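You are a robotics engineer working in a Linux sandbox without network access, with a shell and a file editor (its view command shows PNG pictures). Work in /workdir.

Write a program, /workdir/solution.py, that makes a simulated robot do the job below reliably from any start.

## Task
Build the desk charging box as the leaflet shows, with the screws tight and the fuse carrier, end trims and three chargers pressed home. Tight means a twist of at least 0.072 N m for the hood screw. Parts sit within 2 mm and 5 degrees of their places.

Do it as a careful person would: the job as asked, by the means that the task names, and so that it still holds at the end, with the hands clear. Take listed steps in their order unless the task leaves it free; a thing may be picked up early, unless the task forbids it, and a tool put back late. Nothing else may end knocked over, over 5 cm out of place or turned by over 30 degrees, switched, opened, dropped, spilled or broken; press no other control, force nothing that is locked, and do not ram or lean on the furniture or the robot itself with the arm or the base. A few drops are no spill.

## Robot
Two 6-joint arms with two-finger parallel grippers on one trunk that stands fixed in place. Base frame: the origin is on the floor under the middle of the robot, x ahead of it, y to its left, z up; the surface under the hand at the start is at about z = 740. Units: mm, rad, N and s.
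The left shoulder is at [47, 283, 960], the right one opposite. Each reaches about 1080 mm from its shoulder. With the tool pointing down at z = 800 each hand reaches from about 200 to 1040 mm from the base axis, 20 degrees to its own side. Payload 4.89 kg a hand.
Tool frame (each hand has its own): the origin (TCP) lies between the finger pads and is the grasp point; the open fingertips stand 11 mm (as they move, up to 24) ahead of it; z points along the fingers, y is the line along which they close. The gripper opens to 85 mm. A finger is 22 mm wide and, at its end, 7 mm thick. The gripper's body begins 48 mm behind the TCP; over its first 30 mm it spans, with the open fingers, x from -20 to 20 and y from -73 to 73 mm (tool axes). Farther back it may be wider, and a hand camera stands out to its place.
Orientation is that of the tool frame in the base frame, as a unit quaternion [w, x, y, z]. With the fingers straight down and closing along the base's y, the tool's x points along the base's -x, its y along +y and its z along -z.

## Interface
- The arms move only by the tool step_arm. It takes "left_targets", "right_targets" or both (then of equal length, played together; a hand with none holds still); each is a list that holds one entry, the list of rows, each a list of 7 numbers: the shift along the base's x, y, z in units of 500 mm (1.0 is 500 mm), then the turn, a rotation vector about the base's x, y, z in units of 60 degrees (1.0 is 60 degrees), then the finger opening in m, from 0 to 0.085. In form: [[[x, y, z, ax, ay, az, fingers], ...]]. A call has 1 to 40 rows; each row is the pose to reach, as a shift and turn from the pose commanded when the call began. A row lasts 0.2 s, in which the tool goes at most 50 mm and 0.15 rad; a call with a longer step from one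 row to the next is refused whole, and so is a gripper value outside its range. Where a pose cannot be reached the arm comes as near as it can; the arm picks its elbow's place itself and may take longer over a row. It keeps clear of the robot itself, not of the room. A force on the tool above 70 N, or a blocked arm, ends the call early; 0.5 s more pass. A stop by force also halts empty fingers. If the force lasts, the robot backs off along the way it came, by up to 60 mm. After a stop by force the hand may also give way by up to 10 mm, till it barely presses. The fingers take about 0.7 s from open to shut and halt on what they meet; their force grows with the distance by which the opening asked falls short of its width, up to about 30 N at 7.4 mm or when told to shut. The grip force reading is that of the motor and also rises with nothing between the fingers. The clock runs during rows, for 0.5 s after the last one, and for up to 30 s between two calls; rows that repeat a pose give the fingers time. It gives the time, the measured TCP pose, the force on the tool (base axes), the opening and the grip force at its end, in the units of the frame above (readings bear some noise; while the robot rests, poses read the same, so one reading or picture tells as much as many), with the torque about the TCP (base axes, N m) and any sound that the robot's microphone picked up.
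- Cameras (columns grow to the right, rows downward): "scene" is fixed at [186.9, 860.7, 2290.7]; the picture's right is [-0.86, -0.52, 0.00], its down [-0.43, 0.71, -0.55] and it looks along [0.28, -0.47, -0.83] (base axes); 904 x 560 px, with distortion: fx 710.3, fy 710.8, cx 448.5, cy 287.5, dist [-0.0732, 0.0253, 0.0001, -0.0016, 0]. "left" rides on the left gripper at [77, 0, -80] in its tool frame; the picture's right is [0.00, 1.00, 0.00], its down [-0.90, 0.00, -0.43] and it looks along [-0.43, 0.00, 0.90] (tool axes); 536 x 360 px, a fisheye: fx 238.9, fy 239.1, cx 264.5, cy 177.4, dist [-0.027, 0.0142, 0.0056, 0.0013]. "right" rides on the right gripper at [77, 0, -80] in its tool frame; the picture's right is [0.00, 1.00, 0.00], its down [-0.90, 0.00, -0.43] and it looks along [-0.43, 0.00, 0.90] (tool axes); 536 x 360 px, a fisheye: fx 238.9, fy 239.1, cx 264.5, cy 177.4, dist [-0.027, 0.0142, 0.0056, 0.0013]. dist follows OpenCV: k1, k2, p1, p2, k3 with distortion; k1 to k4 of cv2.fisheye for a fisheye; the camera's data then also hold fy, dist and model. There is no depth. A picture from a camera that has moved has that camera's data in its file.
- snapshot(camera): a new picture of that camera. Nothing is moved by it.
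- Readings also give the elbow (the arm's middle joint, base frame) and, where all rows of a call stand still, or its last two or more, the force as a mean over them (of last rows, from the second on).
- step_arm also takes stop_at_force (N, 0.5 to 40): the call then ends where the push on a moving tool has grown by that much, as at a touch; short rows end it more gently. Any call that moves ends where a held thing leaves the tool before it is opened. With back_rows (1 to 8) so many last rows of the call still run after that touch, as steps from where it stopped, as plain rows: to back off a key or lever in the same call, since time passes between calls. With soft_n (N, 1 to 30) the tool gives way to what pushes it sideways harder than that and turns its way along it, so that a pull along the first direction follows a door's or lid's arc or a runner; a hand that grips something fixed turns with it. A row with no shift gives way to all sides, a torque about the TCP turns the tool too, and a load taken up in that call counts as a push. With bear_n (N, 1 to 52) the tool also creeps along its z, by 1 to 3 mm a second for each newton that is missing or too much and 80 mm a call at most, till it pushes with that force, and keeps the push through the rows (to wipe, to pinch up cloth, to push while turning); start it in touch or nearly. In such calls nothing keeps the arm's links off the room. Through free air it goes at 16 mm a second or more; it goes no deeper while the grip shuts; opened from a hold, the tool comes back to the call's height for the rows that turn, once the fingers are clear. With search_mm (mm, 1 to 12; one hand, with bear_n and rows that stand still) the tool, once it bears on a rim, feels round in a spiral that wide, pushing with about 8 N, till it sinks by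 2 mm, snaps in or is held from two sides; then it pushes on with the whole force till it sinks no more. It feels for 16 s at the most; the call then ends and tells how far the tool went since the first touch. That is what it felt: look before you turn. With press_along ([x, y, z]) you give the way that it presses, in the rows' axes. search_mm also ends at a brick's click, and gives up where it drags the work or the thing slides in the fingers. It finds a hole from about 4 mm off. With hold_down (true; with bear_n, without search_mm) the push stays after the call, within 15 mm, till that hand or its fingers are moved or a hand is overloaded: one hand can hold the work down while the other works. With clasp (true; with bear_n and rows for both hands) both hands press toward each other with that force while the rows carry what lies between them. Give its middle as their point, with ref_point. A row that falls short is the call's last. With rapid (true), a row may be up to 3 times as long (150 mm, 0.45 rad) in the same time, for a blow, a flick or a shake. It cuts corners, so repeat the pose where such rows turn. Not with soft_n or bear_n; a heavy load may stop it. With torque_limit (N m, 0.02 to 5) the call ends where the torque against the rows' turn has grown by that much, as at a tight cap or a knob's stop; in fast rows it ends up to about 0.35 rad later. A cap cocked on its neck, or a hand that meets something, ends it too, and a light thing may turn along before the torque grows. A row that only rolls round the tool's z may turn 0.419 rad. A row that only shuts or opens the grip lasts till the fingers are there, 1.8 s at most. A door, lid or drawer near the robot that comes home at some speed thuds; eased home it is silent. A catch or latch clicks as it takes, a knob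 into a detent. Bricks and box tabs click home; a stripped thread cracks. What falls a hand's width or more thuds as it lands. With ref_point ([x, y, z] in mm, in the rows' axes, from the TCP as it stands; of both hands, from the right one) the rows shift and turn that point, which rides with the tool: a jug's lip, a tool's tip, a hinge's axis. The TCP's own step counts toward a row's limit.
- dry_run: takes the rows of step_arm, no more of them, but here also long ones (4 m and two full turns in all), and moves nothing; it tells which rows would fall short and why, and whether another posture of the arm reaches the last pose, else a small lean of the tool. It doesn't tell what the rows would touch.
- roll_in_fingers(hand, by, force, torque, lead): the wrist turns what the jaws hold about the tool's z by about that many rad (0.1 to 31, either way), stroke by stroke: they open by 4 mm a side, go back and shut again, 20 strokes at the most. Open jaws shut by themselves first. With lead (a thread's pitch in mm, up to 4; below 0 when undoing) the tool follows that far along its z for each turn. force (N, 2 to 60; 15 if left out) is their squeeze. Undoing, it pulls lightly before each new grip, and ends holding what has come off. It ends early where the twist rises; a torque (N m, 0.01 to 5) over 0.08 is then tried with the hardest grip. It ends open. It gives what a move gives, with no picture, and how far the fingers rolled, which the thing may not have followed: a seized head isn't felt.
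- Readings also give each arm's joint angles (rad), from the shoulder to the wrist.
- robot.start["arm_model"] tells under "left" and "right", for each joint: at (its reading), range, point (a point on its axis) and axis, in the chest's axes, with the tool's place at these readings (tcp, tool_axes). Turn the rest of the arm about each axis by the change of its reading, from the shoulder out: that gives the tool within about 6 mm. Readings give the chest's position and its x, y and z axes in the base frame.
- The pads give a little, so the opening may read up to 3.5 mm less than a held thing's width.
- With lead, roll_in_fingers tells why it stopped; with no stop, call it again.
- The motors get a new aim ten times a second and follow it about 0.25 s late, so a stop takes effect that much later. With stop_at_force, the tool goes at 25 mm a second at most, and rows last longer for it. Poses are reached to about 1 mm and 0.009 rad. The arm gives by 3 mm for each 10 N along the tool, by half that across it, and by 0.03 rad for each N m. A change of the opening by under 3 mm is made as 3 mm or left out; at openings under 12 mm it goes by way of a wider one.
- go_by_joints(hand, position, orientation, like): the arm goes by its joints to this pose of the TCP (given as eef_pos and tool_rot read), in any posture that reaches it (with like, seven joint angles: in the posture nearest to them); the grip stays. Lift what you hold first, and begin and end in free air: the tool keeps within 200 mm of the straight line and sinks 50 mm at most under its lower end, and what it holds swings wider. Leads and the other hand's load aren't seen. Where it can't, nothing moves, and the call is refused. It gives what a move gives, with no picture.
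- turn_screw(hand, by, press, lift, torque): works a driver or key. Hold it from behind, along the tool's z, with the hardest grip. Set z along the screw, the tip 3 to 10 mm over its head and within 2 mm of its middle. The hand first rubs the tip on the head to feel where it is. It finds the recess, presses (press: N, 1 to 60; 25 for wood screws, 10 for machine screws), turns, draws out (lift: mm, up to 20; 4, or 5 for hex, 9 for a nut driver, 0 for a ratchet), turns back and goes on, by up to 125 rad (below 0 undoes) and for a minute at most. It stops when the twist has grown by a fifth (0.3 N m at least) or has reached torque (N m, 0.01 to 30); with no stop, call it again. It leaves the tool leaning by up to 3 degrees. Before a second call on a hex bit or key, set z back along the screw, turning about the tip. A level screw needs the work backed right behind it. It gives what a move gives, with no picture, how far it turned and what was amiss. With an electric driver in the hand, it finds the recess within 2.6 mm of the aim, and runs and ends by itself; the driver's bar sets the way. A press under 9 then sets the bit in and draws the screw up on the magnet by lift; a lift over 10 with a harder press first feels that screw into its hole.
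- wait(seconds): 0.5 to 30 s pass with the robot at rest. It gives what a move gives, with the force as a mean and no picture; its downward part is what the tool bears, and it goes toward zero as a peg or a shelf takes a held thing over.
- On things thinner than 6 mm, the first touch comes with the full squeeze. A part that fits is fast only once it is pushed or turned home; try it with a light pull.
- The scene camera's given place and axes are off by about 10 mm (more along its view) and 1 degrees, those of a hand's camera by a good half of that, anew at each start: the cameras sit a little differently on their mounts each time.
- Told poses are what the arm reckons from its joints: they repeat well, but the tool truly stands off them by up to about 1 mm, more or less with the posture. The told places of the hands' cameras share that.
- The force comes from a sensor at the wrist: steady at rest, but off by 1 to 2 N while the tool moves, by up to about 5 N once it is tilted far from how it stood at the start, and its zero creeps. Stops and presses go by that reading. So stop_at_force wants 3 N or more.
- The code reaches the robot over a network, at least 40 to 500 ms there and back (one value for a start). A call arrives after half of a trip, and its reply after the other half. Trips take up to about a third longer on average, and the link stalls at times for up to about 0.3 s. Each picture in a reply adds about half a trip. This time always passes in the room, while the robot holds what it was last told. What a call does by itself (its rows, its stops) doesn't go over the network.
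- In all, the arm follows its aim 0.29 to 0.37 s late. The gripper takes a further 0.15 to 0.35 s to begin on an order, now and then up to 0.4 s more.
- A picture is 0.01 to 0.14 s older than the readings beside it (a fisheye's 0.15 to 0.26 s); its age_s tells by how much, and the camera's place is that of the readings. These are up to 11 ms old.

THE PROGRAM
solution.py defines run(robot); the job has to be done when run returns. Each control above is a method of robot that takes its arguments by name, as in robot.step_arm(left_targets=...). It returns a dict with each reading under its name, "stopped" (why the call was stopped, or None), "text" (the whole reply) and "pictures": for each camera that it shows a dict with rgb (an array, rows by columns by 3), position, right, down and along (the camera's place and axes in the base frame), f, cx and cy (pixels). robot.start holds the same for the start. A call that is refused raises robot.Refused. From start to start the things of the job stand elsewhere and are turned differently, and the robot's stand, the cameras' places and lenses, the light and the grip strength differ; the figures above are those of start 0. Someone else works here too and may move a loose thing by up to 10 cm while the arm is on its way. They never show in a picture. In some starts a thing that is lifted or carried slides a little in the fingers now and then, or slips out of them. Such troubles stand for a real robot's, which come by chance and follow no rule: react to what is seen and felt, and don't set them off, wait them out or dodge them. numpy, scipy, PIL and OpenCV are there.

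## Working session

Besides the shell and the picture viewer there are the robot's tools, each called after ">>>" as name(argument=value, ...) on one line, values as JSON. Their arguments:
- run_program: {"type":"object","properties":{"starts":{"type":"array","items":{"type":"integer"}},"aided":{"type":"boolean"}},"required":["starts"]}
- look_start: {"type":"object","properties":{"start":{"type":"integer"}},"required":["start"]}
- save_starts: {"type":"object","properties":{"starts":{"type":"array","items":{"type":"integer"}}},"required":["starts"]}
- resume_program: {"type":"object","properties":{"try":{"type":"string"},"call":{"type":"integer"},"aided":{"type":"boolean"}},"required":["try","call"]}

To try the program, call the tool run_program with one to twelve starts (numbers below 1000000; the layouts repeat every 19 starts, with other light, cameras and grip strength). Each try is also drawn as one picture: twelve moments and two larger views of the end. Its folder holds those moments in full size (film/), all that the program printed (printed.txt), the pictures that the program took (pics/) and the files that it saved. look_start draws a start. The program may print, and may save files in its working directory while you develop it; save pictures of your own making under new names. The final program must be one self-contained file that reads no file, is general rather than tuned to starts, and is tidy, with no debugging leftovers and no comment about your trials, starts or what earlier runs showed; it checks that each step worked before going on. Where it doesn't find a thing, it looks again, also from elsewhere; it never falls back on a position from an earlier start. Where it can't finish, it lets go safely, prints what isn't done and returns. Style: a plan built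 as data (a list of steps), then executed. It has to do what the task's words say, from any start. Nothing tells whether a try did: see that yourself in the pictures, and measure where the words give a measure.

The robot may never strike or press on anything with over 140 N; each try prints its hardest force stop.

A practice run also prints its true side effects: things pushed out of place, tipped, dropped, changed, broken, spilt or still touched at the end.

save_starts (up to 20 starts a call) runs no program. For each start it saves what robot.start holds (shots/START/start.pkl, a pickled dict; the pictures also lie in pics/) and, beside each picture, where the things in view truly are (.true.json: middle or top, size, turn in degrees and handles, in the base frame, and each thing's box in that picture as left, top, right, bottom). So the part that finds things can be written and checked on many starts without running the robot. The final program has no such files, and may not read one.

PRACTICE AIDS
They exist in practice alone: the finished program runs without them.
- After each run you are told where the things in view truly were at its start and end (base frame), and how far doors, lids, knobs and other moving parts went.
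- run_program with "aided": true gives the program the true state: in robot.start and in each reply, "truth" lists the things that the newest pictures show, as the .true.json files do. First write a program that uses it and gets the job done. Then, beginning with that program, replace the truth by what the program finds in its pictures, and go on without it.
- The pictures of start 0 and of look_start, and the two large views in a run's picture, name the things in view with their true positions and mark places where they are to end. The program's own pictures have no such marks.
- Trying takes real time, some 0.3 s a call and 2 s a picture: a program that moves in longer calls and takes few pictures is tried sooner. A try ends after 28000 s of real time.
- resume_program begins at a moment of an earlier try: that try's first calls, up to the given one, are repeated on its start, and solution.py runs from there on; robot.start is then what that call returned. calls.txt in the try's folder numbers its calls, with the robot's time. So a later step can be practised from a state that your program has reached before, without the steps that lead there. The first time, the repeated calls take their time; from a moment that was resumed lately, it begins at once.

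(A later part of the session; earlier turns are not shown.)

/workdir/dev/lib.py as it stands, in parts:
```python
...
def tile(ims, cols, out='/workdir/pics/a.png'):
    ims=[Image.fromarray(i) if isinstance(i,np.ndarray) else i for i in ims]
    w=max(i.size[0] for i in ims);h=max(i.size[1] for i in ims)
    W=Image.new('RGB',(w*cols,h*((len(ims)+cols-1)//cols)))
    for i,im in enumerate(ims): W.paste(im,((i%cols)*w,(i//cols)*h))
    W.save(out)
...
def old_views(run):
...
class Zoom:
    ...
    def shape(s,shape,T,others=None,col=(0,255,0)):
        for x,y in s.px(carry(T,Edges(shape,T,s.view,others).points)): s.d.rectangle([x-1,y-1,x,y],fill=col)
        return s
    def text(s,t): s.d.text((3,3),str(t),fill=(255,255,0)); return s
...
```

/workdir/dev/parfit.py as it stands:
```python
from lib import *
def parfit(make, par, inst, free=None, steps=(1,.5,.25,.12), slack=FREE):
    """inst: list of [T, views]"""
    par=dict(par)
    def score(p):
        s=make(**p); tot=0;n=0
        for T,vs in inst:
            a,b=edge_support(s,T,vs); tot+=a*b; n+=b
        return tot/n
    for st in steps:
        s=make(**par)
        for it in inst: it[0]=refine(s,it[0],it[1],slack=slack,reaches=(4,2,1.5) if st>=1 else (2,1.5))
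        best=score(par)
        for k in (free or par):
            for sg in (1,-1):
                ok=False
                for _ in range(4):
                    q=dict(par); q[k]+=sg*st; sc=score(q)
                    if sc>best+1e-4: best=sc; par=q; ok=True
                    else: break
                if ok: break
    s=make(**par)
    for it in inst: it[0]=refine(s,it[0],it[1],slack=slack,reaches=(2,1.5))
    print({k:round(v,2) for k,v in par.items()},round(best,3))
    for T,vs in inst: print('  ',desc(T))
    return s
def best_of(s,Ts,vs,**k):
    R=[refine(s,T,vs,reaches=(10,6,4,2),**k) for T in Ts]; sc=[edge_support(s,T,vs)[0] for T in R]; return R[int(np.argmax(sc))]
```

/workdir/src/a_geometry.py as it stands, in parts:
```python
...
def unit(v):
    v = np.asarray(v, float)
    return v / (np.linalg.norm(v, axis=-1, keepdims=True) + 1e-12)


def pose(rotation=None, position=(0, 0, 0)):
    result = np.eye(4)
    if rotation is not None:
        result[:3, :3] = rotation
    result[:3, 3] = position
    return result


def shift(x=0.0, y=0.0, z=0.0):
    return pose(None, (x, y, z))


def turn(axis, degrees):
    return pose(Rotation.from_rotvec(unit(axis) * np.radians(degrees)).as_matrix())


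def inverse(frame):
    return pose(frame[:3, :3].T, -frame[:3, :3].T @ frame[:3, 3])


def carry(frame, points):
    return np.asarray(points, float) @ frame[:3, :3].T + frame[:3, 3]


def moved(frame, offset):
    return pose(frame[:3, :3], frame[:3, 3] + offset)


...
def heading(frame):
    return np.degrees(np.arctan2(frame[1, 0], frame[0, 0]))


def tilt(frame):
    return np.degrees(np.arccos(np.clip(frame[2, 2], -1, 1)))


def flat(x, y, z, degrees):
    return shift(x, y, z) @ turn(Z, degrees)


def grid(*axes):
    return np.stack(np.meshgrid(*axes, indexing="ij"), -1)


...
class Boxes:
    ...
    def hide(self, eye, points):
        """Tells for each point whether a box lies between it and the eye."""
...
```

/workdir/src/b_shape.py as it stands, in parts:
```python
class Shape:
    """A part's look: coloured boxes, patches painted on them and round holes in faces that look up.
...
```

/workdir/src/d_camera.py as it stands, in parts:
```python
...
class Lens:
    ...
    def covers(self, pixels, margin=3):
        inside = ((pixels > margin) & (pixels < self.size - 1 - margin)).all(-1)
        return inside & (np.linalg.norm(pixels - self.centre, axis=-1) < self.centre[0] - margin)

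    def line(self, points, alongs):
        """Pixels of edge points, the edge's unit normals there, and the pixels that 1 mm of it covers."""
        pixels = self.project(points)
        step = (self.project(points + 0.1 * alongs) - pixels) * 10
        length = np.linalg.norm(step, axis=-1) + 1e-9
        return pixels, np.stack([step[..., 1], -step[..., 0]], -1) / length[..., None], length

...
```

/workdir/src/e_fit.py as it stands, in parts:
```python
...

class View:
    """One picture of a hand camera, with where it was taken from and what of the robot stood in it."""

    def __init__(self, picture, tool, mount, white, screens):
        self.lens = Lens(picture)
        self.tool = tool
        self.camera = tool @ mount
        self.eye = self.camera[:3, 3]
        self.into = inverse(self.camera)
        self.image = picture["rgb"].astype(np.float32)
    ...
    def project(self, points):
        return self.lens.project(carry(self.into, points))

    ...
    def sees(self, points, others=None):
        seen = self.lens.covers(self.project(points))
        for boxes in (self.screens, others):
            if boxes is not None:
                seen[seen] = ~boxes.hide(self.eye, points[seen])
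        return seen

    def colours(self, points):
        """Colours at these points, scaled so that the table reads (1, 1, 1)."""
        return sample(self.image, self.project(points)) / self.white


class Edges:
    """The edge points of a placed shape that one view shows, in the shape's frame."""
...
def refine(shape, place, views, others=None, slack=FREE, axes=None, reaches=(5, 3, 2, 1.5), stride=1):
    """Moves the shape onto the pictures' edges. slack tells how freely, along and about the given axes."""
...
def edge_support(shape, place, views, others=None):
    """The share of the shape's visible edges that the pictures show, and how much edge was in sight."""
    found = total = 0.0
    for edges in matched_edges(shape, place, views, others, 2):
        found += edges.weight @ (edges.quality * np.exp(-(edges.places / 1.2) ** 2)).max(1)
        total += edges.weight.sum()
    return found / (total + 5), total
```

View /workdir/pics/a.png

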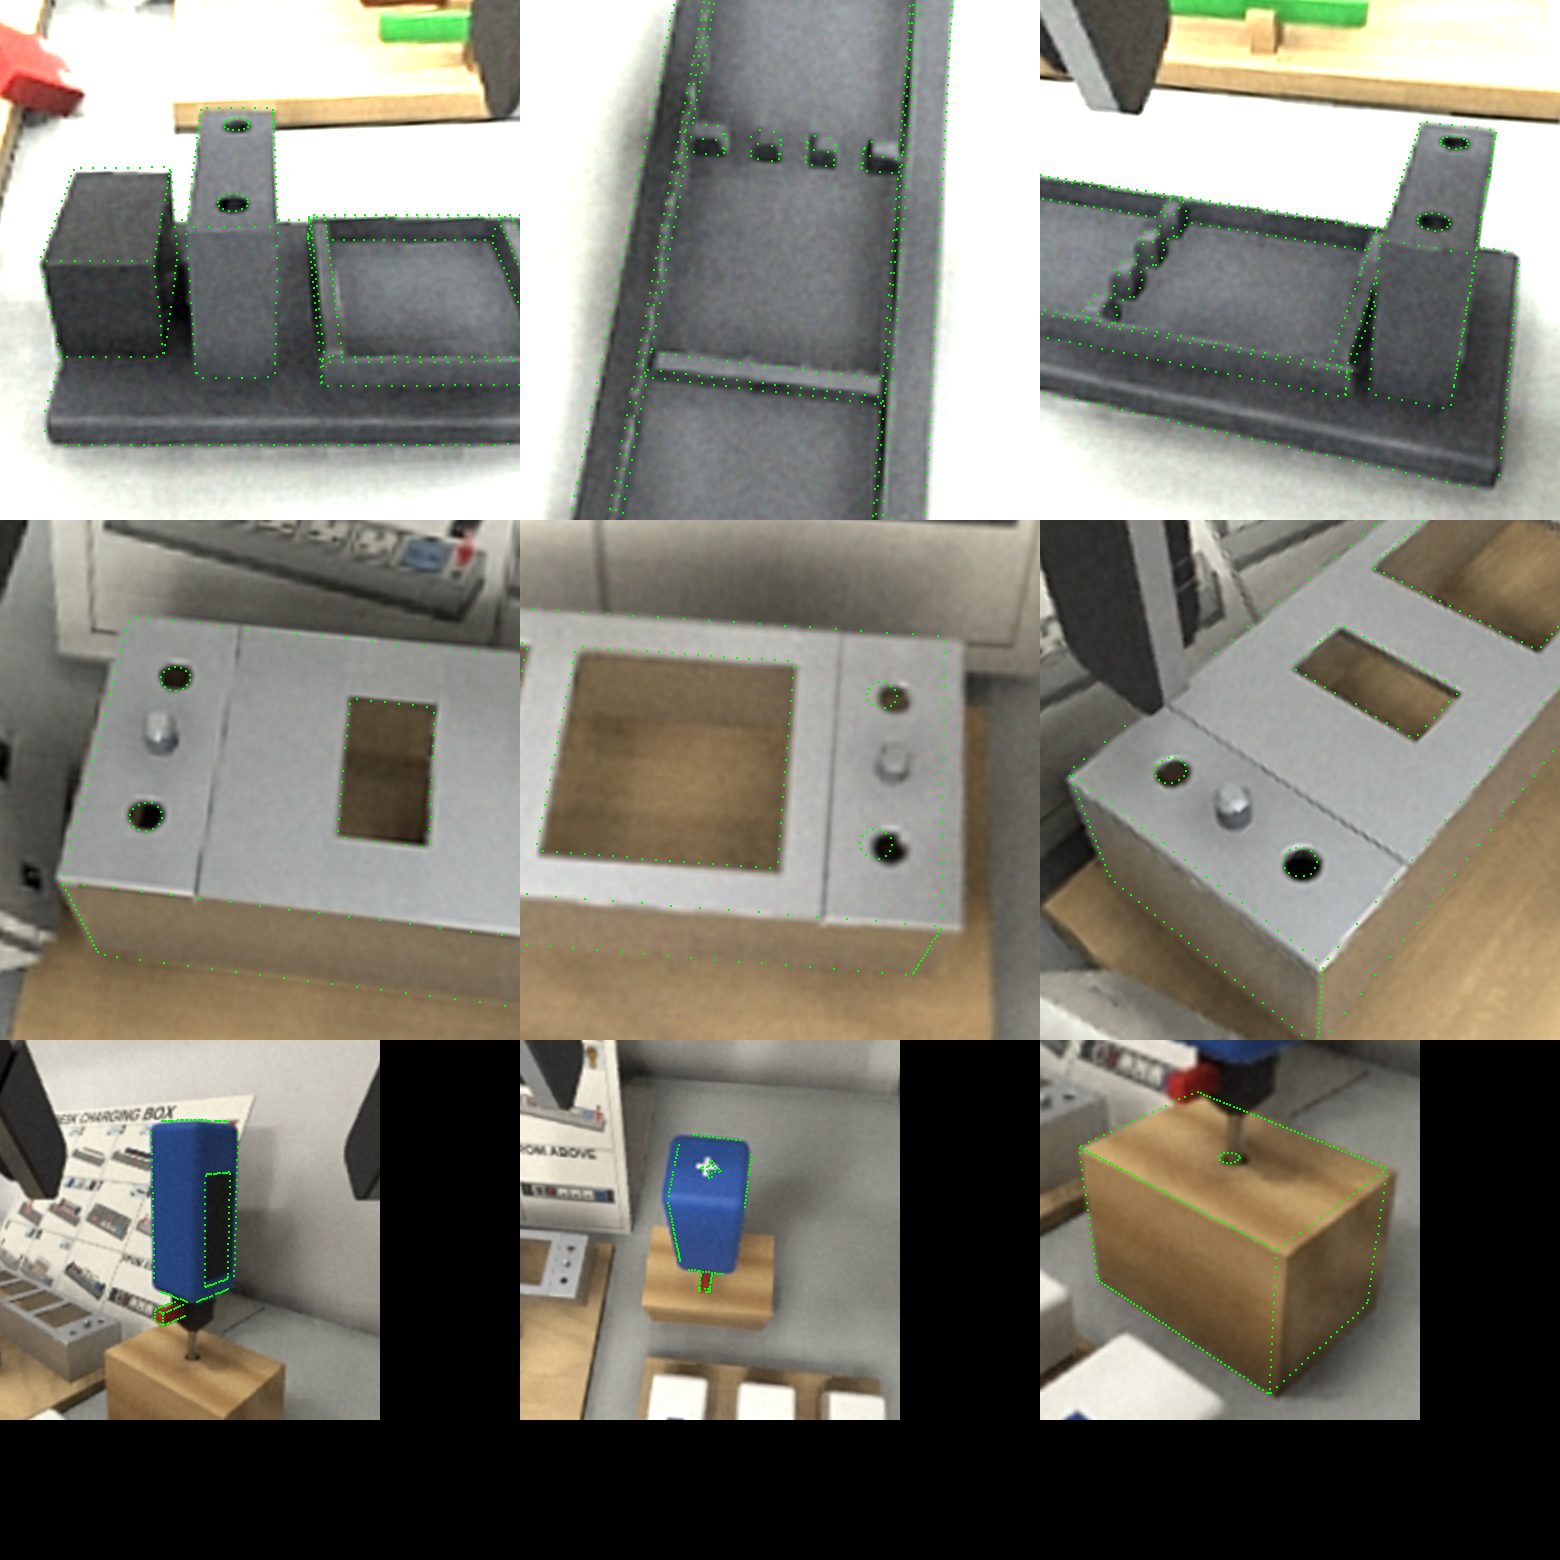

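```bash
cd /workdir
cd dev; python3 - <<'E'
from lib import *
ims=[]
for s in (1,5,8,10,12,17):
    V=old_views(f'006_start{s}')
    xs=np.arange(1300,300,-2.5); ys=np.arange(750,-950,-2.5); G=np.stack(np.broadcast_arrays(xs[:,None],ys[None],740.),-1).reshape(-1,3)
    best=np.zeros(len(G)); out=np.zeros((len(G),3))
    for i in (0,1,2,3,4,12,13,14):
        v=V[i]; w=v.sees(G)/np.linalg.norm(G-v.eye,axis=1); m=w>best; out[m]=v.colours(G[m])*140; best[m]=w[m]
    im=Image.fromarray(out.clip(0,255).astype(np.uint8).reshape(len(xs),len(ys),3)); d=ImageDraw.Draw(im,'RGBA')
    for y in range(700,-950,-100): u=(750-y)/2.5; d.line([(u,0),(u,400)],fill=(255,255,0,60)); d.text((u,0),str(y),fill=(255,0,0,255))
    for x in range(400,1300,100): u=(1300-x)/2.5; d.line([(0,u),(680,u)],fill=(255,255,0,60)); d.text((0,u),str(x),fill=(255,0,0,255))
    d.text((300,380),f'start {s}',fill=(0,0,255,255)); ims.append(im)
tile(ims,2)
E
```

```text
(no output)
```

View /workdir/pics/a.png

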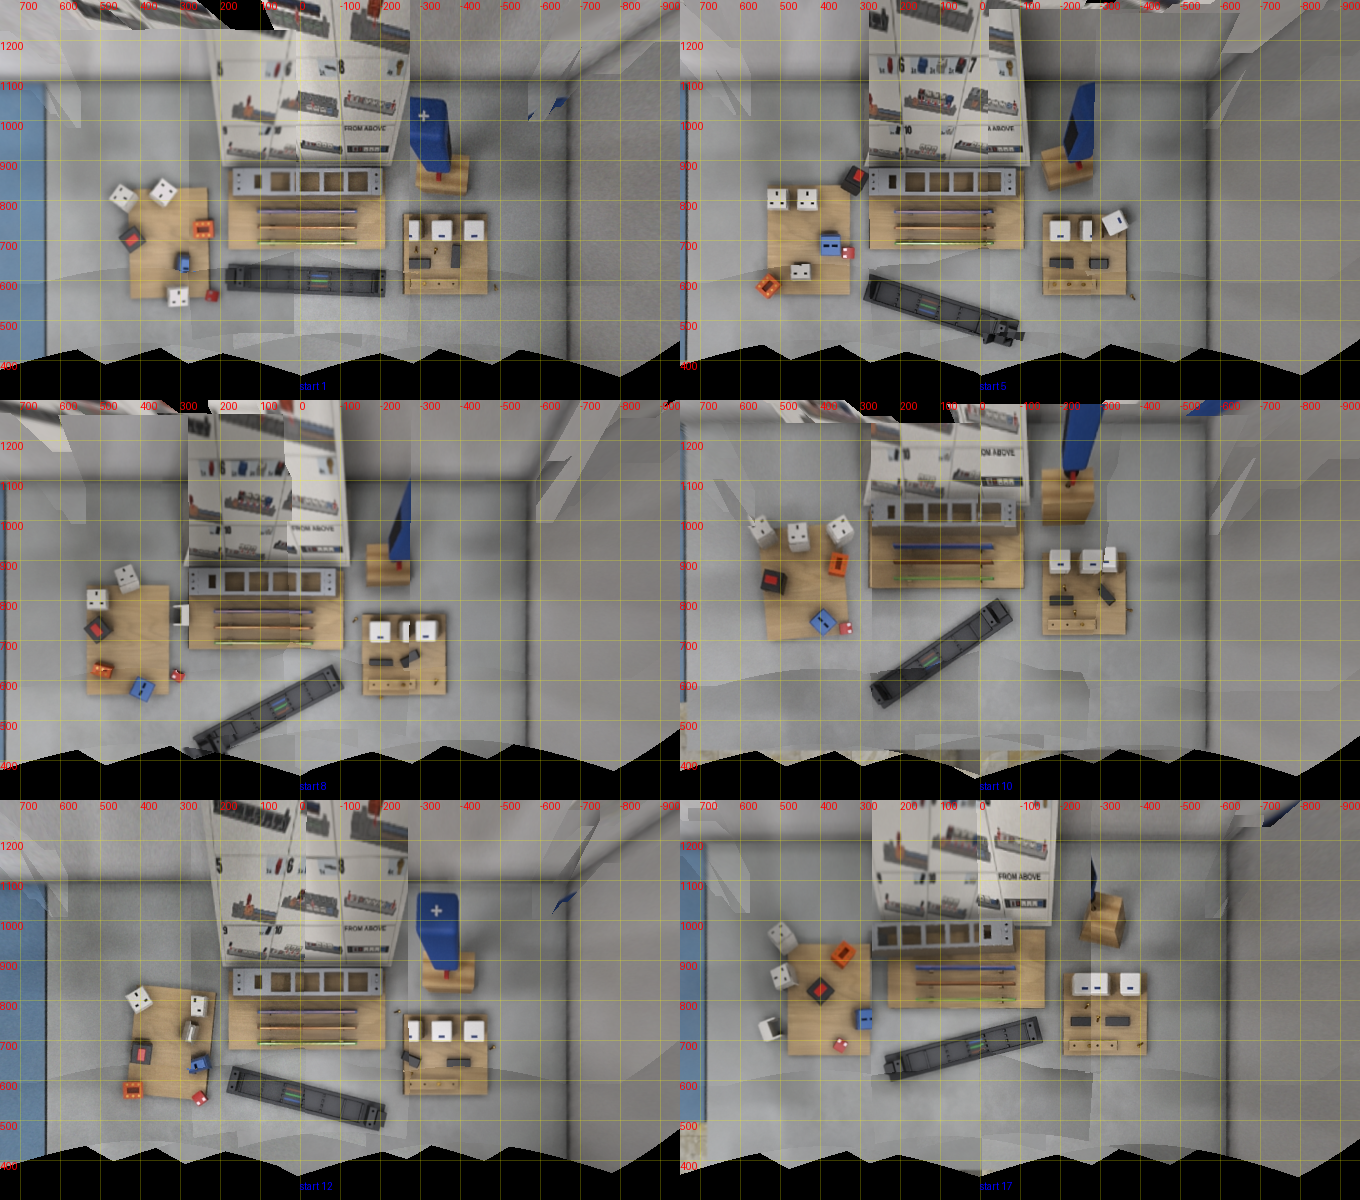

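```bash
cd /workdir
cat > src/c_parts.py <<'E'


# ---------------------------------------------------------------- the parts

HALF_TURN = turn(Z, 180)
BAYS = (-70, -18, 34, 86, 138)
POSTS = (-160, 178)
FUSE_BAY = -118.5
FLOOR = 8.0
LANES = {"green": 0.0, "brown": -12.5, "blue": 12.5}
SIDES = (-1, 1)


def patch(x0, x1, y0, y1, z, colour):
    return x0, x1, y0, y1, z - 0.3, z, colour


def foot_shape():
    solids = [(-196, 196, -34, 34, 0, 8, "black", 2), (-195.5, -174.5, -17, 17, 8, 32.5, "black")]
    solids += [(-143, 166, side * 23.7, side * 25, 8, 14.7, "black") for side in SIDES]
    solids += [(x - 1.75, x + 1.75, -23.7, 23.7, 8, 14.7, "black") for x in (-141, -96, 164)]
    solids += [(x + 24.25, x + 27.75, side * near, side * far, 8, 14.7, "black")
               for x in BAYS[:4] for side in SIDES for near, far in ((3.5, 9), (16, 23.7))]
    solids += [(x - 7.8, x + 7.8, -22.8, 22.8, 8, 44, "black") for x in POSTS]
    return Shape(solids, [patch(14, 54, y - 2.2, y + 2.2, 8, colour) for colour, y in LANES.items()],
                 [(x, 15 * side, 44, 2.7) for x in POSTS for side in SIDES], spacing=2.5)


def hood_shape():
    ribs = [-182, -135.5, -119.5, *[x - 9 + 21 * side for x in BAYS for side in SIDES], 182]
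    solids = [(x0, x1, -21, 21, 36, 39, "grey") for x0, x1 in zip(ribs[::2], ribs[1::2])]
    for side in SIDES:
        solids += [(-182, 182, side * 26.5, side * 29, 0, 39, "grey"), (-182, 182, side * 21, side * 26.5, 36, 39, "grey"),
                   (side * 179.5, side * 182, -26.5, 26.5, 0, 36, "grey"),
                   (-135.5, -119.5, side * 14.8, side * 21, 36, 39, "grey"),
                   (side * 166, side * 172, -3, 3, 39, 46, "grey", 2.9)]
    return Shape(solids, rings=[(169 * a, 15 * b, 39, 2.8) for a in SIDES for b in SIDES], spacing=2.5)


def module_shape(colour, extras=(), holes=(), twins=()):
    solids = [(-22.4, 22.4, -22.4, 22.4, 20, 36, colour), (-19.7, 19.7, -19.7, 19.7, 36, 41, colour), *extras]
    solids += [(-22.4, 22.4, side * 19.1, side * 22.4, 0, 20, colour) for side in SIDES]
    return Shape(solids, [patch(*hole, 41, "hole") for hole in holes], twins=twins)


def bar_shape(colour, height):
    return Shape([(-126.5, 126.5, -2.5, 2.5, 0, height, colour)], twins=[HALF_TURN], spacing=3)


PINS = ((-2.4, 2.4, 7, 15.8), (7.45, 14.75, -12.2, -7.4), (-14.75, -7.45, -12.2, -7.4))
SHAPES = {
    "foot": foot_shape(),
    "hood": hood_shape(),
    "green bar": bar_shape("green", 10),
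    "brown bar": bar_shape("brown", 18),
    "blue bar": bar_shape("blue", 18),
    "fuse block": Shape([(-19, 19, -22.5, 22.5, 0, 26, "orange")], [patch(-6.5, 6.5, -13.5, 13.5, 26, "hole")],
                        [(13 * side, y, 26, 2.6) for side in SIDES for y in (-13, 0, 13)], [HALF_TURN]),
    "fuse carrier": Shape([(-6, 6, -13, 13, 0, 29, "red", 2.5)],
                          [(6 * a, 5.7 * a, 5 * b, 11 * b, 1.5, 9, "steel") for a in SIDES for b in SIDES],
                          twins=[HALF_TURN], spacing=1),
    "switch": module_shape("black", [(-8, 8, -13, 13, 41, 45, "red")], twins=[HALF_TURN]),
    "socket": module_shape("white", holes=PINS),
    "usb": module_shape("blue", holes=[(2.8 * side, 15.1 * side, -2.6, 2.6) for side in SIDES], twins=[HALF_TURN]),
    "trim": Shape([(-11, 11, -28, 28, 0, 12, "black")], twins=[HALF_TURN]),
    "charger": Shape([(-21.5, 21.5, -22, 22, 20, 48, "white", 4),
                      *[(x0 + 0.4, x1 - 0.4, y0 + 0.4, y1 - 0.4, 0 if y0 > 0 else 3, 20, "brass") for x0, x1, y0, y1 in PINS]],
                     [patch(-6.4, 6.4, -14, -8.8, 48, "blue")]),
    "screw": Shape([(-2.1, 2.1, -2.1, 2.1, 0, 12, "brass", 2.05), (-4.3, 4.3, -4.3, 4.3, 12, 16, "brass", 4.25)],
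                   rings=[(0, 0, 14, 4.3)], spacing=1),
    "driver": Shape([(-22, 22, -19, 19, 118, 227, "blue", 6), (-12, 12, -12, 12, 94, 118, "black", 11.9),
                     (-31, -12, -3.7, 3.7, 105, 113, "red")],
                    [*[(-11, 11, 19 * side, 18.7 * side, 128, 196, "black") for side in SIDES],
                     patch(-5, 5, -1, 1, 227, "white"), patch(-1, 1, -5, 5, 227, "white")], spacing=2),
    "stand": Shape([(-34, 34, -51, 51, 0, 70, "wood")], rings=[(0, 0, 70, 4)], twins=[HALF_TURN], spacing=2),
    "rack": Shape([(-12, 12, -63, 63, 0, 6.5, "wood")], twins=[HALF_TURN], spacing=2),
}
E
cd dev; cat > col.py <<'E'
from lib import *
NAME={'charging box foot':'foot','green busbar':'green bar','brown busbar':'brown bar','blue busbar':'blue bar','fuse block':'fuse block','switch module':'switch','socket module':'socket','usb module':'usb','window hood':'hood','fuse carrier':'fuse carrier','hood screw':'screw','end trim':'trim','cube charger':'charger'}
def truths(V):
    out={}
    for v in V:
        for t in (v.truth or []) if v else []:
            if t['name'] in NAME: out[(t['name'],*np.round(np.array(t['centre'][:2])/3))]=t
    return list(out.values())
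if __name__=='__main__':
    D={}
    for run in ['004_start0']+[f'006_start{s}' for s in (1,2,3,5,6,8,10,11,12,13,15,17)]:
        V=[v for v in old_views(run) if v]; print(run,V[0].white,V[-1].white)
        for t in truths(V):
            if t['tilt']>1: continue
            k=NAME[t['name']]; s=SHAPES[k]; T=flat(*t['centre'],t['yaw'])@shift(*-s.middle)
            vs=sorted(V,key=lambda v:np.linalg.norm(v.eye-t['centre'])+1e4*(not v.sees(np.array([t['centre']]))[0]))[:5]
            if k!='screw': T=refine(s,T,vs,slack=(2,2,1,.01,.01,.03),reaches=(2,1.5))
            for v in vs:
                P=carry(T,s.skin); ok=v.sees(P)&(((v.eye-P)*(s.normals@T[:3,:3].T)).sum(1)/np.linalg.norm(v.eye-P,axis=1)>.35)&~s.boxes.at(T).hide(v.eye,carry(T,s.skin+.3*s.normals))
                c=v.colours(P[ok])
                for i,n in enumerate(s.colours):
                    m=s.tints[ok]==i
                    if m.any(): D.setdefault(n+'/'+k,[]).append(np.c_[c[m],s.normals[ok][m,2]])
            if k=='green bar':
                for v in V[:22]:
                    P=carry(T,np.c_[np.random.uniform(-180,180,200),np.random.uniform(-12,90,200),np.full(200,-10)]); P=P[abs(carry(inverse(T),P)[:,0])>150]; P=P[v.sees(P)]
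                    D.setdefault('wood',[]).append(np.c_[v.colours(P),np.ones(len(P))])
                    P=carry(T,np.c_[np.random.uniform(-600,600,200),np.random.uniform(-300,-260,200),np.full(200,-22)]); P=P[v.sees(P)]
                    D.setdefault('table',[]).append(np.c_[v.colours(P),np.ones(len(P))])
    D={k:np.concatenate(v) for k,v in D.items()}; pickle.dump(D,open('col.pkl','wb'))
    for k in sorted(D):
        for nm,m in (('top',D[k][:,3]>.5),('side',D[k][:,3]<.5)):
            if m.sum()<20: continue
            c=np.log(D[k][m,:3]+.04); q=lambda a:np.percentile(a,[10,50,90])
            print('%-18s %-4s'%(k,nm),'max',q(D[k][m,:3].max(1)),'r-g',q(c[:,0]-c[:,1]),'g-b',q(c[:,1]-c[:,2]))
E
time python3 col.py
```

```text
004_start0 [140. 142. 136.] [157. 156. 148.]
006_start1 [136. 136. 131.] [136. 136. 131.]
006_start2 [148. 146. 140.] [148. 146. 140.]
006_start3 [130. 131. 128.] [130. 131. 128.]
006_start5 [122. 123. 119.] [122. 123. 119.]
006_start6 [144. 141. 131.] [144. 141. 131.]
006_start8 [148. 146. 138.] [148. 146. 138.]
006_start10 [168. 169. 159.] [168. 169. 159.]
006_start11 [137. 137. 133.] [137. 137. 133.]
006_start12 [143. 145. 139.] [143. 145. 139.]
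006_start13 [148. 148. 139.] [148. 148. 139.]
006_start15 [117. 130. 132.] [117. 130. 132.]
006_start17 [135. 136. 129.] [135. 136. 129.]
black/foot         top  max [0.28 0.43 0.57] r-g [-0.03 -0.01  0.01] g-b [-0.07 -0.05 -0.03]
black/foot         side max [0.11 0.18 0.26] r-g [-0.06 -0.02  0.02] g-b [-0.09 -0.05 -0.01]
black/switch       top  max [0.28 0.39 0.62] r-g [-0.    0.04  0.31] g-b [-0.05 -0.02  0.07]
black/switch       side max [0.22 0.29 0.45] r-g [0.04 0.13 0.19] g-b [0.01 0.15 0.3 ]
black/trim         top  max [0.28 0.34 0.55] r-g [-0.01  0.01  0.12] g-b [-0.05 -0.02  0.15]
black/trim         side max [0.19 0.25 0.51] r-g [0.06 0.15 0.21] g-b [0.05 0.22 0.36]
blue/blue bar      top  max [0.69 0.79 0.92] r-g [-0.01  0.06  0.14] g-b [-0.29 -0.22 -0.1 ]
blue/blue bar      side max [0.47 0.59 0.71] r-g [-0.39 -0.3  -0.1 ] g-b [-0.53 -0.48 -0.34]
blue/charger       top  max [0.58 0.83 1.09] r-g [-0.24 -0.05 -0.01] g-b [-0.58 -0.25 -0.11]
blue/foot          top  max [0.9  1.11 1.25] r-g [-0.42 -0.32 -0.27] g-b [-0.53 -0.47 -0.43]
blue/usb           top  max [0.82 1.11 1.29] r-g [-0.47 -0.39 -0.22] g-b [-0.5  -0.46 -0.36]
blue/usb           side max [0.43 0.65 0.87] r-g [-0.44 -0.27  0.  ] g-b [-0.51 -0.4  -0.14]
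brass/charger      side max [0.39 0.66 0.83] r-g [0.12 0.2  0.28] g-b [0.18 0.3  0.49]
brass/screw        side max [0.71 0.91 1.06] r-g [0.18 0.2  0.26] g-b [0.3  0.35 0.56]
brown/brown bar    top  max [0.76 0.85 1.  ] r-g [0.32 0.36 0.39] g-b [0.3  0.36 0.41]
brown/brown bar    side max [0.44 0.52 0.6 ] r-g [0.36 0.44 0.48] g-b [0.39 0.45 0.5 ]
brown/foot         top  max [0.59 0.81 0.91] r-g [0.3  0.33 0.39] g-b [0.13 0.17 0.26]
green/foot         top  max [0.77 1.01 1.12] r-g [-0.72 -0.6  -0.53] g-b [0.43 0.48 0.59]
green/green bar    top  max [0.7  0.81 0.96] r-g [-0.24 -0.14  0.02] g-b [0.51 0.57 0.63]
green/green bar    side max [0.57 0.67 0.75] r-g [-0.71 -0.6  -0.36] g-b [0.59 0.67 0.71]
grey/hood          top  max [0.79 0.9  1.03] r-g [-0.01  0.    0.02] g-b [-0.04 -0.01  0.01]
grey/hood          side max [0.48 0.64 0.76] r-g [0.04 0.12 0.14] g-b [0.01 0.13 0.19]
hole/fuse block    top  max [0.54 0.8  1.08] r-g [0.66 0.94 1.26] g-b [0.25 0.88 1.47]
hole/socket        top  max [0.24 0.75 1.15] r-g [-0.    0.02  0.03] g-b [0.01 0.03 0.08]
hole/usb           top  max [0.21 0.46 0.82] r-g [-0.92 -0.55 -0.31] g-b [-0.79 -0.58 -0.45]
orange/fuse block  top  max [1.17 1.33 1.48] r-g [0.53 0.71 0.8 ] g-b [0.32 0.58 0.75]
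orange/fuse block  side max [0.61 0.82 1.08] r-g [0.39 0.8  0.9 ] g-b [0.29 0.64 0.91]
red/switch         top  max [0.96 1.15 1.34] r-g [0.69 1.06 1.33] g-b [0.   0.05 0.12]
red/switch         side max [0.46 0.6  0.75] r-g [0.63 0.79 0.98] g-b [-0.02  0.    0.04]
table              top  max [0.82 1.05 1.17] r-g [-0.01 -0.    0.01] g-b [-0.01 -0.    0.01]
white/charger      top  max [1.06 1.42 1.6 ] r-g [0.   0.01 0.02] g-b [-0.01 -0.    0.02]
white/charger      side max [0.65 1.06 1.3 ] r-g [0.02 0.04 0.11] g-b [0.01 0.04 0.14]
white/socket       top  max [1.08 1.38 1.57] r-g [0.01 0.02 0.03] g-b [0.   0.01 0.03]
white/socket       side max [0.63 0.94 1.19] r-g [0.03 0.06 0.11] g-b [0.03 0.07 0.15]
wood               top  max [1.   1.17 1.3 ] r-g [0.15 0.16 0.18] g-b [0.26 0.28 0.3 ]
real	0m11.859s
user	0m11.577s
sys	0m0.397s
```

```bash
cd /workdir; python3 - <<'E'
s=open('src/e_fit.py').read()
s=s.replace('''class View:
''','''# Ranges of log(red / green), log(green / blue) and brightness, with the table's grey as the unit.
COLOURS = {
    "black": ((-0.09, 0.22), (-0.11, 0.35), (0.0, 0.55)),
    "hole": ((-2.0, 2.0), (-2.0, 2.0), (0.0, 0.55)),
    "blue": ((-1.5, -0.12), (-1.2, -0.30), (0.25, 2.5)),
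    "green": ((-1.5, -0.10), (0.35, 1.2), (0.3, 2.5)),
    "brown": ((0.30, 0.60), (0.12, 0.60), (0.3, 1.05)),
    "orange": ((0.52, 1.6), (0.36, 2.0), (0.3, 2.5)),
    "red": ((0.55, 2.0), (-0.15, 0.2), (0.3, 2.5)),
    "grey": ((-0.03, 0.14), (-0.06, 0.19), (0.45, 1.25)),
    "white": ((-0.02, 0.11), (-0.02, 0.15), (0.65, 3.0)),
    "steel": ((-0.05, 0.35), (-0.06, 0.2), (0.35, 2.0)),
    "brass": ((0.12, 0.6), (0.55, 2.5), (0.15, 2.5)),
    "wood": ((0.12, 0.25), (0.22, 0.45), (0.4, 1.5)),
}


def likeness(colours, name):
    """From 0 to 1, how well each colour fits the named one."""
    logs = np.log(colours + 0.04)
    features = logs[..., 0] - logs[..., 1], logs[..., 1] - logs[..., 2], colours.max(-1)
    excess = sum((np.maximum(0, np.maximum(low - value, value - high)) / soft) ** 2
                 for value, (low, high), soft in zip(features, COLOURS[name], (0.06, 0.07, 0.13)))
    return np.exp(-excess)


class View:
''')
s+='''

def facing_skin(shape, place, view, others=None):
    eye = carry(inverse(place), view.eye)
    lifted = shape.skin + 0.25 * shape.normals
    seen = (unit(eye - shape.skin) * shape.normals).sum(1) > 0.2
    seen[seen] = view.sees(carry(place, lifted[seen]), others)
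    seen[seen] = ~shape.boxes.hide(eye, lifted[seen])
    return np.flatnonzero(seen)


def colour_support(shape, place, views, others=None):
    """How well the pictures show the shape's colours on its faces; small patches count for more than their size."""
    sums, counts = np.zeros((2, len(shape.colours)))
    for view in views:
        seen = facing_skin(shape, place, view, others)
        colours = view.colours(carry(place, shape.skin[seen]))
        for index, name in enumerate(shape.colours):
            chosen = shape.tints[seen] == index
            sums[index] += likeness(colours[chosen], name).sum()
            counts[index] += chosen.sum()
    weights = np.sqrt(counts)
    return weights @ (sums / np.maximum(counts, 1)) / (weights.sum() + 0.2)


def support(shape, place, views, others=None):
    return edge_support(shape, place, views, others)[0] * colour_support(shape, place, views, others) ** 0.7


def sphere_points(count):
    height = (np.arange(count) + 0.5) / count
    angle = np.arange(count) * np.pi * (3 - np.sqrt(5))
    return np.stack([np.sqrt(1 - height ** 2) * np.cos(angle), np.sqrt(1 - height ** 2) * np.sin(angle), height], 1)


CUBE_TURNS = Rotation.create_group("O").as_matrix()


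class Patch:
    """The piece of a picture round a point, with its edges sorted by direction."""

    def __init__(self, view, point, radius, colours):
        self.view = view
        scale = view.lens.focal[0] / np.linalg.norm(point - view.eye)
        middle, half = view.project(point), min(200, 1.25 * (radius + 14) * scale + 4)
        self.corner = np.clip(np.round(middle - half), 0, view.lens.size - 8).astype(int)
        far = np.clip(np.round(middle + half), self.corner + 8, view.lens.size).astype(int)
        image = cv2.GaussianBlur(view.image[self.corner[1]:far[1], self.corner[0]:far[0]], (0, 0), 0.8)
        self.likeness = [likeness(image / view.white, name) for name in colours]
        down, right = np.gradient(image, axis=(0, 1))
        xx, xy, yy = (cv2.GaussianBlur((a * b).sum(2), (0, 0), 1.0) for a, b in ((right, right), (right, down), (down, down)))
        self.angle = np.arctan2(2 * xy, xx - yy) / 2
        contrast = np.hypot(2 * xy, xx - yy) / (1.5 + 0.015 * image.mean(2)) ** 2
        self.strength = contrast / (contrast + 4) * (np.hypot(2 * xy, xx - yy) / (xx + yy + 1e-6)) ** 4
        self.blur = max(1.0, 1.3 * scale)

    def planes(self, point, radius, colour):
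        """For edge pixels on or beside the colour: the normal of the plane through eye and edge, and a weight."""
        beside = cv2.dilate(cv2.blur(self.likeness[colour], (3, 3)), np.ones((5, 5)))
        row, column = np.nonzero(self.strength * beside > 0.15)
        pixels, angle = np.c_[column, row] + self.corner, self.angle[row, column]
        rays = self.view.rays(pixels)
        normals = unit(np.cross(rays, self.view.rays(pixels + np.c_[-np.sin(angle), np.cos(angle)])))
        depth = np.linalg.norm(point - self.view.eye)
        aside = np.linalg.norm(np.cross(rays, point - self.view.eye), axis=1)
        weights = (self.strength * beside)[row, column] * np.exp(-(aside / (radius + 3)) ** 6)
        return normals, weights * self.view.sees(self.view.eye + depth * rays)

    def edge_maps(self):
        bins = np.arange(8) * np.pi / 8
        maps = [self.strength * np.maximum(np.cos(2 * (self.angle - b)), 0) ** 3 for b in bins]
        size = 2 * int(self.blur / 1.5) + 1
        return np.stack([cv2.GaussianBlur(cv2.dilate(m.astype(np.float32), np.ones((size, size))), (0, 0), self.blur / 1.5)
                         for m in maps])

    def look_up(self, maps, layers, pixels):
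        spot = np.clip(np.round(pixels - self.corner).astype(int), 0, np.array(maps.shape[:0:-1]) - 1)
        return maps[layers, spot[..., 1], spot[..., 0]]


def box_frames(normals, weights, count):
    """The likeliest sets of three square directions for edges that lie in the given planes."""
    normals, weights = normals[weights > 0.05], weights[weights > 0.05]
    stride = len(weights) // 1500 + 1
    normals, weights = normals[::stride].astype(np.float32), weights[::stride].astype(np.float32)

    def votes(directions):
        return np.exp(-(directions.astype(np.float32) @ normals.T / 0.06) ** 2)

    def polish(frame):
        for _ in range(6):
            along = normals @ frame
            axis = abs(along).argmin(1)
            miss = along[np.arange(len(axis)), axis]
            rows, trust = np.cross(frame.T[axis], normals), weights * np.exp(-(miss / 0.08) ** 2)
            step = np.linalg.solve(rows.T @ (rows * trust[:, None]) + 0.3 * np.eye(3), -rows.T @ (trust * miss))
            frame = Rotation.from_rotvec(step).as_matrix() @ frame
        return frame, votes(frame.T).max(0) @ weights

    directions = sphere_points(2500)
    tally = votes(directions) @ weights
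    firsts = [Z]
    while len(firsts) < 7:
        firsts.append(directions[tally.argmax()])
        tally[abs(directions @ firsts[-1]) > np.cos(0.2)] = 0
    found = []
    for first in firsts:
        u = unit(np.cross(first, (0.6, 0.7, 0.1)))
        angles = np.radians(np.arange(0, 180, 2))[:, None]
        circle = np.cos(angles) * u + np.sin(angles) * np.cross(first, u)
        seen = votes(circle)
        tally = np.maximum(np.maximum(seen[:45], seen[45:]), votes(first[None])) @ weights
        for _ in range(2):
            best = tally.argmax()
            frame = np.column_stack([circle[best], circle[best + 45], first])
            found.append((frame, np.inf) if first is Z else polish(frame))
            tally[np.arange(best - 6, best + 7) % 45] = 0
    frames = []
    for frame, _ in sorted(found, key=lambda item: -item[1]):
        if all(abs(frame.T @ other).max(1).min() < np.cos(0.1) for other in frames):
            frames.append(frame)
    return frames[:count]


def search(shape, point, views, others=None):
    """Finds a compact shape in any attitude near a point. Gives its support and its pose."""
    views = [view for view in views if view.lens.covers(view.project(point), 10)]
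    patches = [Patch(view, point, shape.radius, shape.colours) for view in views]
    if not patches:
        return 0.0, shift(*point)
    main = np.bincount(shape.tints).argmax()
    normals, weights = map(np.concatenate, zip(*[p.planes(point, shape.radius, main) for p in patches]))
    offsets = grid(*[np.arange(-12, 12.1, 3)] * 3).reshape(-1, 3)
    offsets = offsets[np.linalg.norm(offsets, axis=1) < 13.5]
    prepared = [(p, p.edge_maps(), np.stack(p.likeness), p.view.project(point + offsets) - p.view.project(point))
                for p in patches]
    turns = []
    for cube in CUBE_TURNS:
        if not any(np.allclose(cube @ twin[:3, :3], other) for twin in shape.twins for other in turns):
            turns.append(cube)
    trials = []
    for frame, cube in itertools.product(box_frames(normals, weights, 6), turns):
        place = pose(frame @ cube, point) @ shift(*-shape.middle)
        lines, length, tints, area = 0.0, 5.0, 0.0, 1.0
        for p, edge_maps, colour_maps, moves in prepared:
            edges = Edges(shape, place, p.view, others, 3)
            layers = np.round(np.arctan2(*edges.normals.T[::-1]) * 8 / np.pi).astype(int) % 8
            lines = lines + p.look_up(edge_maps, layers, edges.pixels + moves[:, None]) @ edges.weight
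            skin = facing_skin(shape, place, p.view, others)[::3]
            pixels = p.view.project(carry(place, shape.skin[skin]))
            tints = tints + p.look_up(colour_maps, shape.tints[skin], pixels + moves[:, None]).sum(1)
            length, area = length + edges.weight.sum(), area + len(skin)
        score = lines / length * tints / area
        trials.append((score.max(), moved(place, offsets[score.argmax()])))
    trials.sort(key=lambda trial: -trial[0])
    places = [refine(shape, place, views, others, reaches=(5, 3), stride=2) for _, place in trials[:8]]
    best = max(places, key=lambda place: support(shape, place, views, others))
    return best_attitude(shape, refine(shape, best, views, others, reaches=(3, 2)), turns, views, others)


def best_attitude(shape, place, turns, views, others):
    """Tries the shape the other ways round in the same spot, and keeps the way that fits best."""
    ways = [place @ pose(cube, shape.middle - cube @ shape.middle) for cube in turns]
    ways = [refine(shape, way, views, others, reaches=(4,), stride=2) for way in ways]
    ways = sorted(ways, key=lambda way: -support(shape, way, views, others))[:3]
    ways = [refine(shape, way, views, others, reaches=(3, 2, 1.5)) for way in [place, *ways]]
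    return max(((support(shape, way, views, others), way) for way in ways), key=lambda pair: pair[0])
'''
open('src/e_fit.py','w').write(s)
E
cd dev; cat > t_search.py <<'E'
from col import *
import sys
rng=np.random.default_rng(0); bad=[]; n=0; t0=time.time()
def yawerr(T,t,s): return min(abs((heading(T@w)-t['yaw']+180)%360-180) for w in s.twins)
for run in sys.argv[1:]:
    V=[v for v in old_views(run) if v]
    for t in truths(V):
        k=NAME[t['name']]; s=SHAPES[k]
        if s.radius>50 or k=='screw': continue
        c=np.array(t['centre']); vs=sorted(V,key=lambda v:np.linalg.norm(v.eye-c)+1e4*(not v.sees(c[None]+grid([-20,20],[-20,20],[0]).reshape(-1,3)).all()))[:3]
        sc,T=search(s,c+rng.uniform(-5,5,3),vs); n+=1
        e=np.linalg.norm(carry(T,s.middle)-c); ok=e<3.5 and abs(tilt(T)-t['tilt'])<5 and (yawerr(T,t,s)<5 or 75<t['tilt']<105)
        if not ok or run.startswith('004'): print(run,k,'sc %.2f err %.1f'%(sc,e),'yaw %.0f/%.0f tilt %.0f/%d'%(heading(T),t['yaw'],tilt(T),t['tilt']),'d %.0f'%np.linalg.norm(vs[0].eye-c))
        if not ok: bad.append(Zoom(vs[0],c,45,260).shape(s,T).text(run[4:]+k).im)
print(n,len(bad),(time.time()-t0)/n)
if bad: tile(bad[:24],6)
E
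python3 t_search.py 004_start0 006_start1 006_start13
```

```text
004_start0 fuse block sc 0.76 err 0.7 yaw 69/-110 tilt 22/22 d 144
004_start0 switch sc 0.65 err 0.9 yaw -91/-91 tilt 2/0 d 132
004_start0 socket sc 0.80 err 1.0 yaw -128/-128 tilt 0/0 d 134
004_start0 socket sc 0.79 err 0.9 yaw -175/-175 tilt 0/0 d 134
004_start0 socket sc 0.59 err 1.9 yaw -76/-79 tilt 65/63 d 137
004_start0 usb sc 0.84 err 1.0 yaw 105/105 tilt 0/0 d 134
004_start0 fuse carrier sc 0.68 err 1.2 yaw 90/-87 tilt 59/56 d 149
004_start0 trim sc 0.82 err 0.6 yaw 180/0 tilt 1/0 d 142
004_start0 trim sc 0.84 err 1.3 yaw 180/0 tilt 1/0 d 147
004_start0 charger sc 0.90 err 0.7 yaw -90/-90 tilt 1/0 d 154
004_start0 charger sc 0.82 err 0.8 yaw -90/-90 tilt 1/0 d 153
006_start1 fuse block sc 0.60 err 0.7 yaw -178/-178 tilt 179/0 d 289
006_start1 socket sc 0.45 err 13.2 yaw 114/-86 tilt 72/17 d 341
006_start1 fuse carrier sc 0.35 err 12.5 yaw 78/-102 tilt 45/133 d 280
006_start13 fuse block sc 0.75 err 0.8 yaw -174/-173 tilt 149/31 d 363
006_start13 fuse carrier sc 0.60 err 14.2 yaw -142/38 tilt 85/90 d 259
006_start13 trim sc 0.80 err 1.3 yaw 83/-97 tilt 179/0 d 356
006_start13 trim sc 0.81 err 0.8 yaw 0/0 tilt 179/0 d 353
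29 7 1.5015116066768253
```

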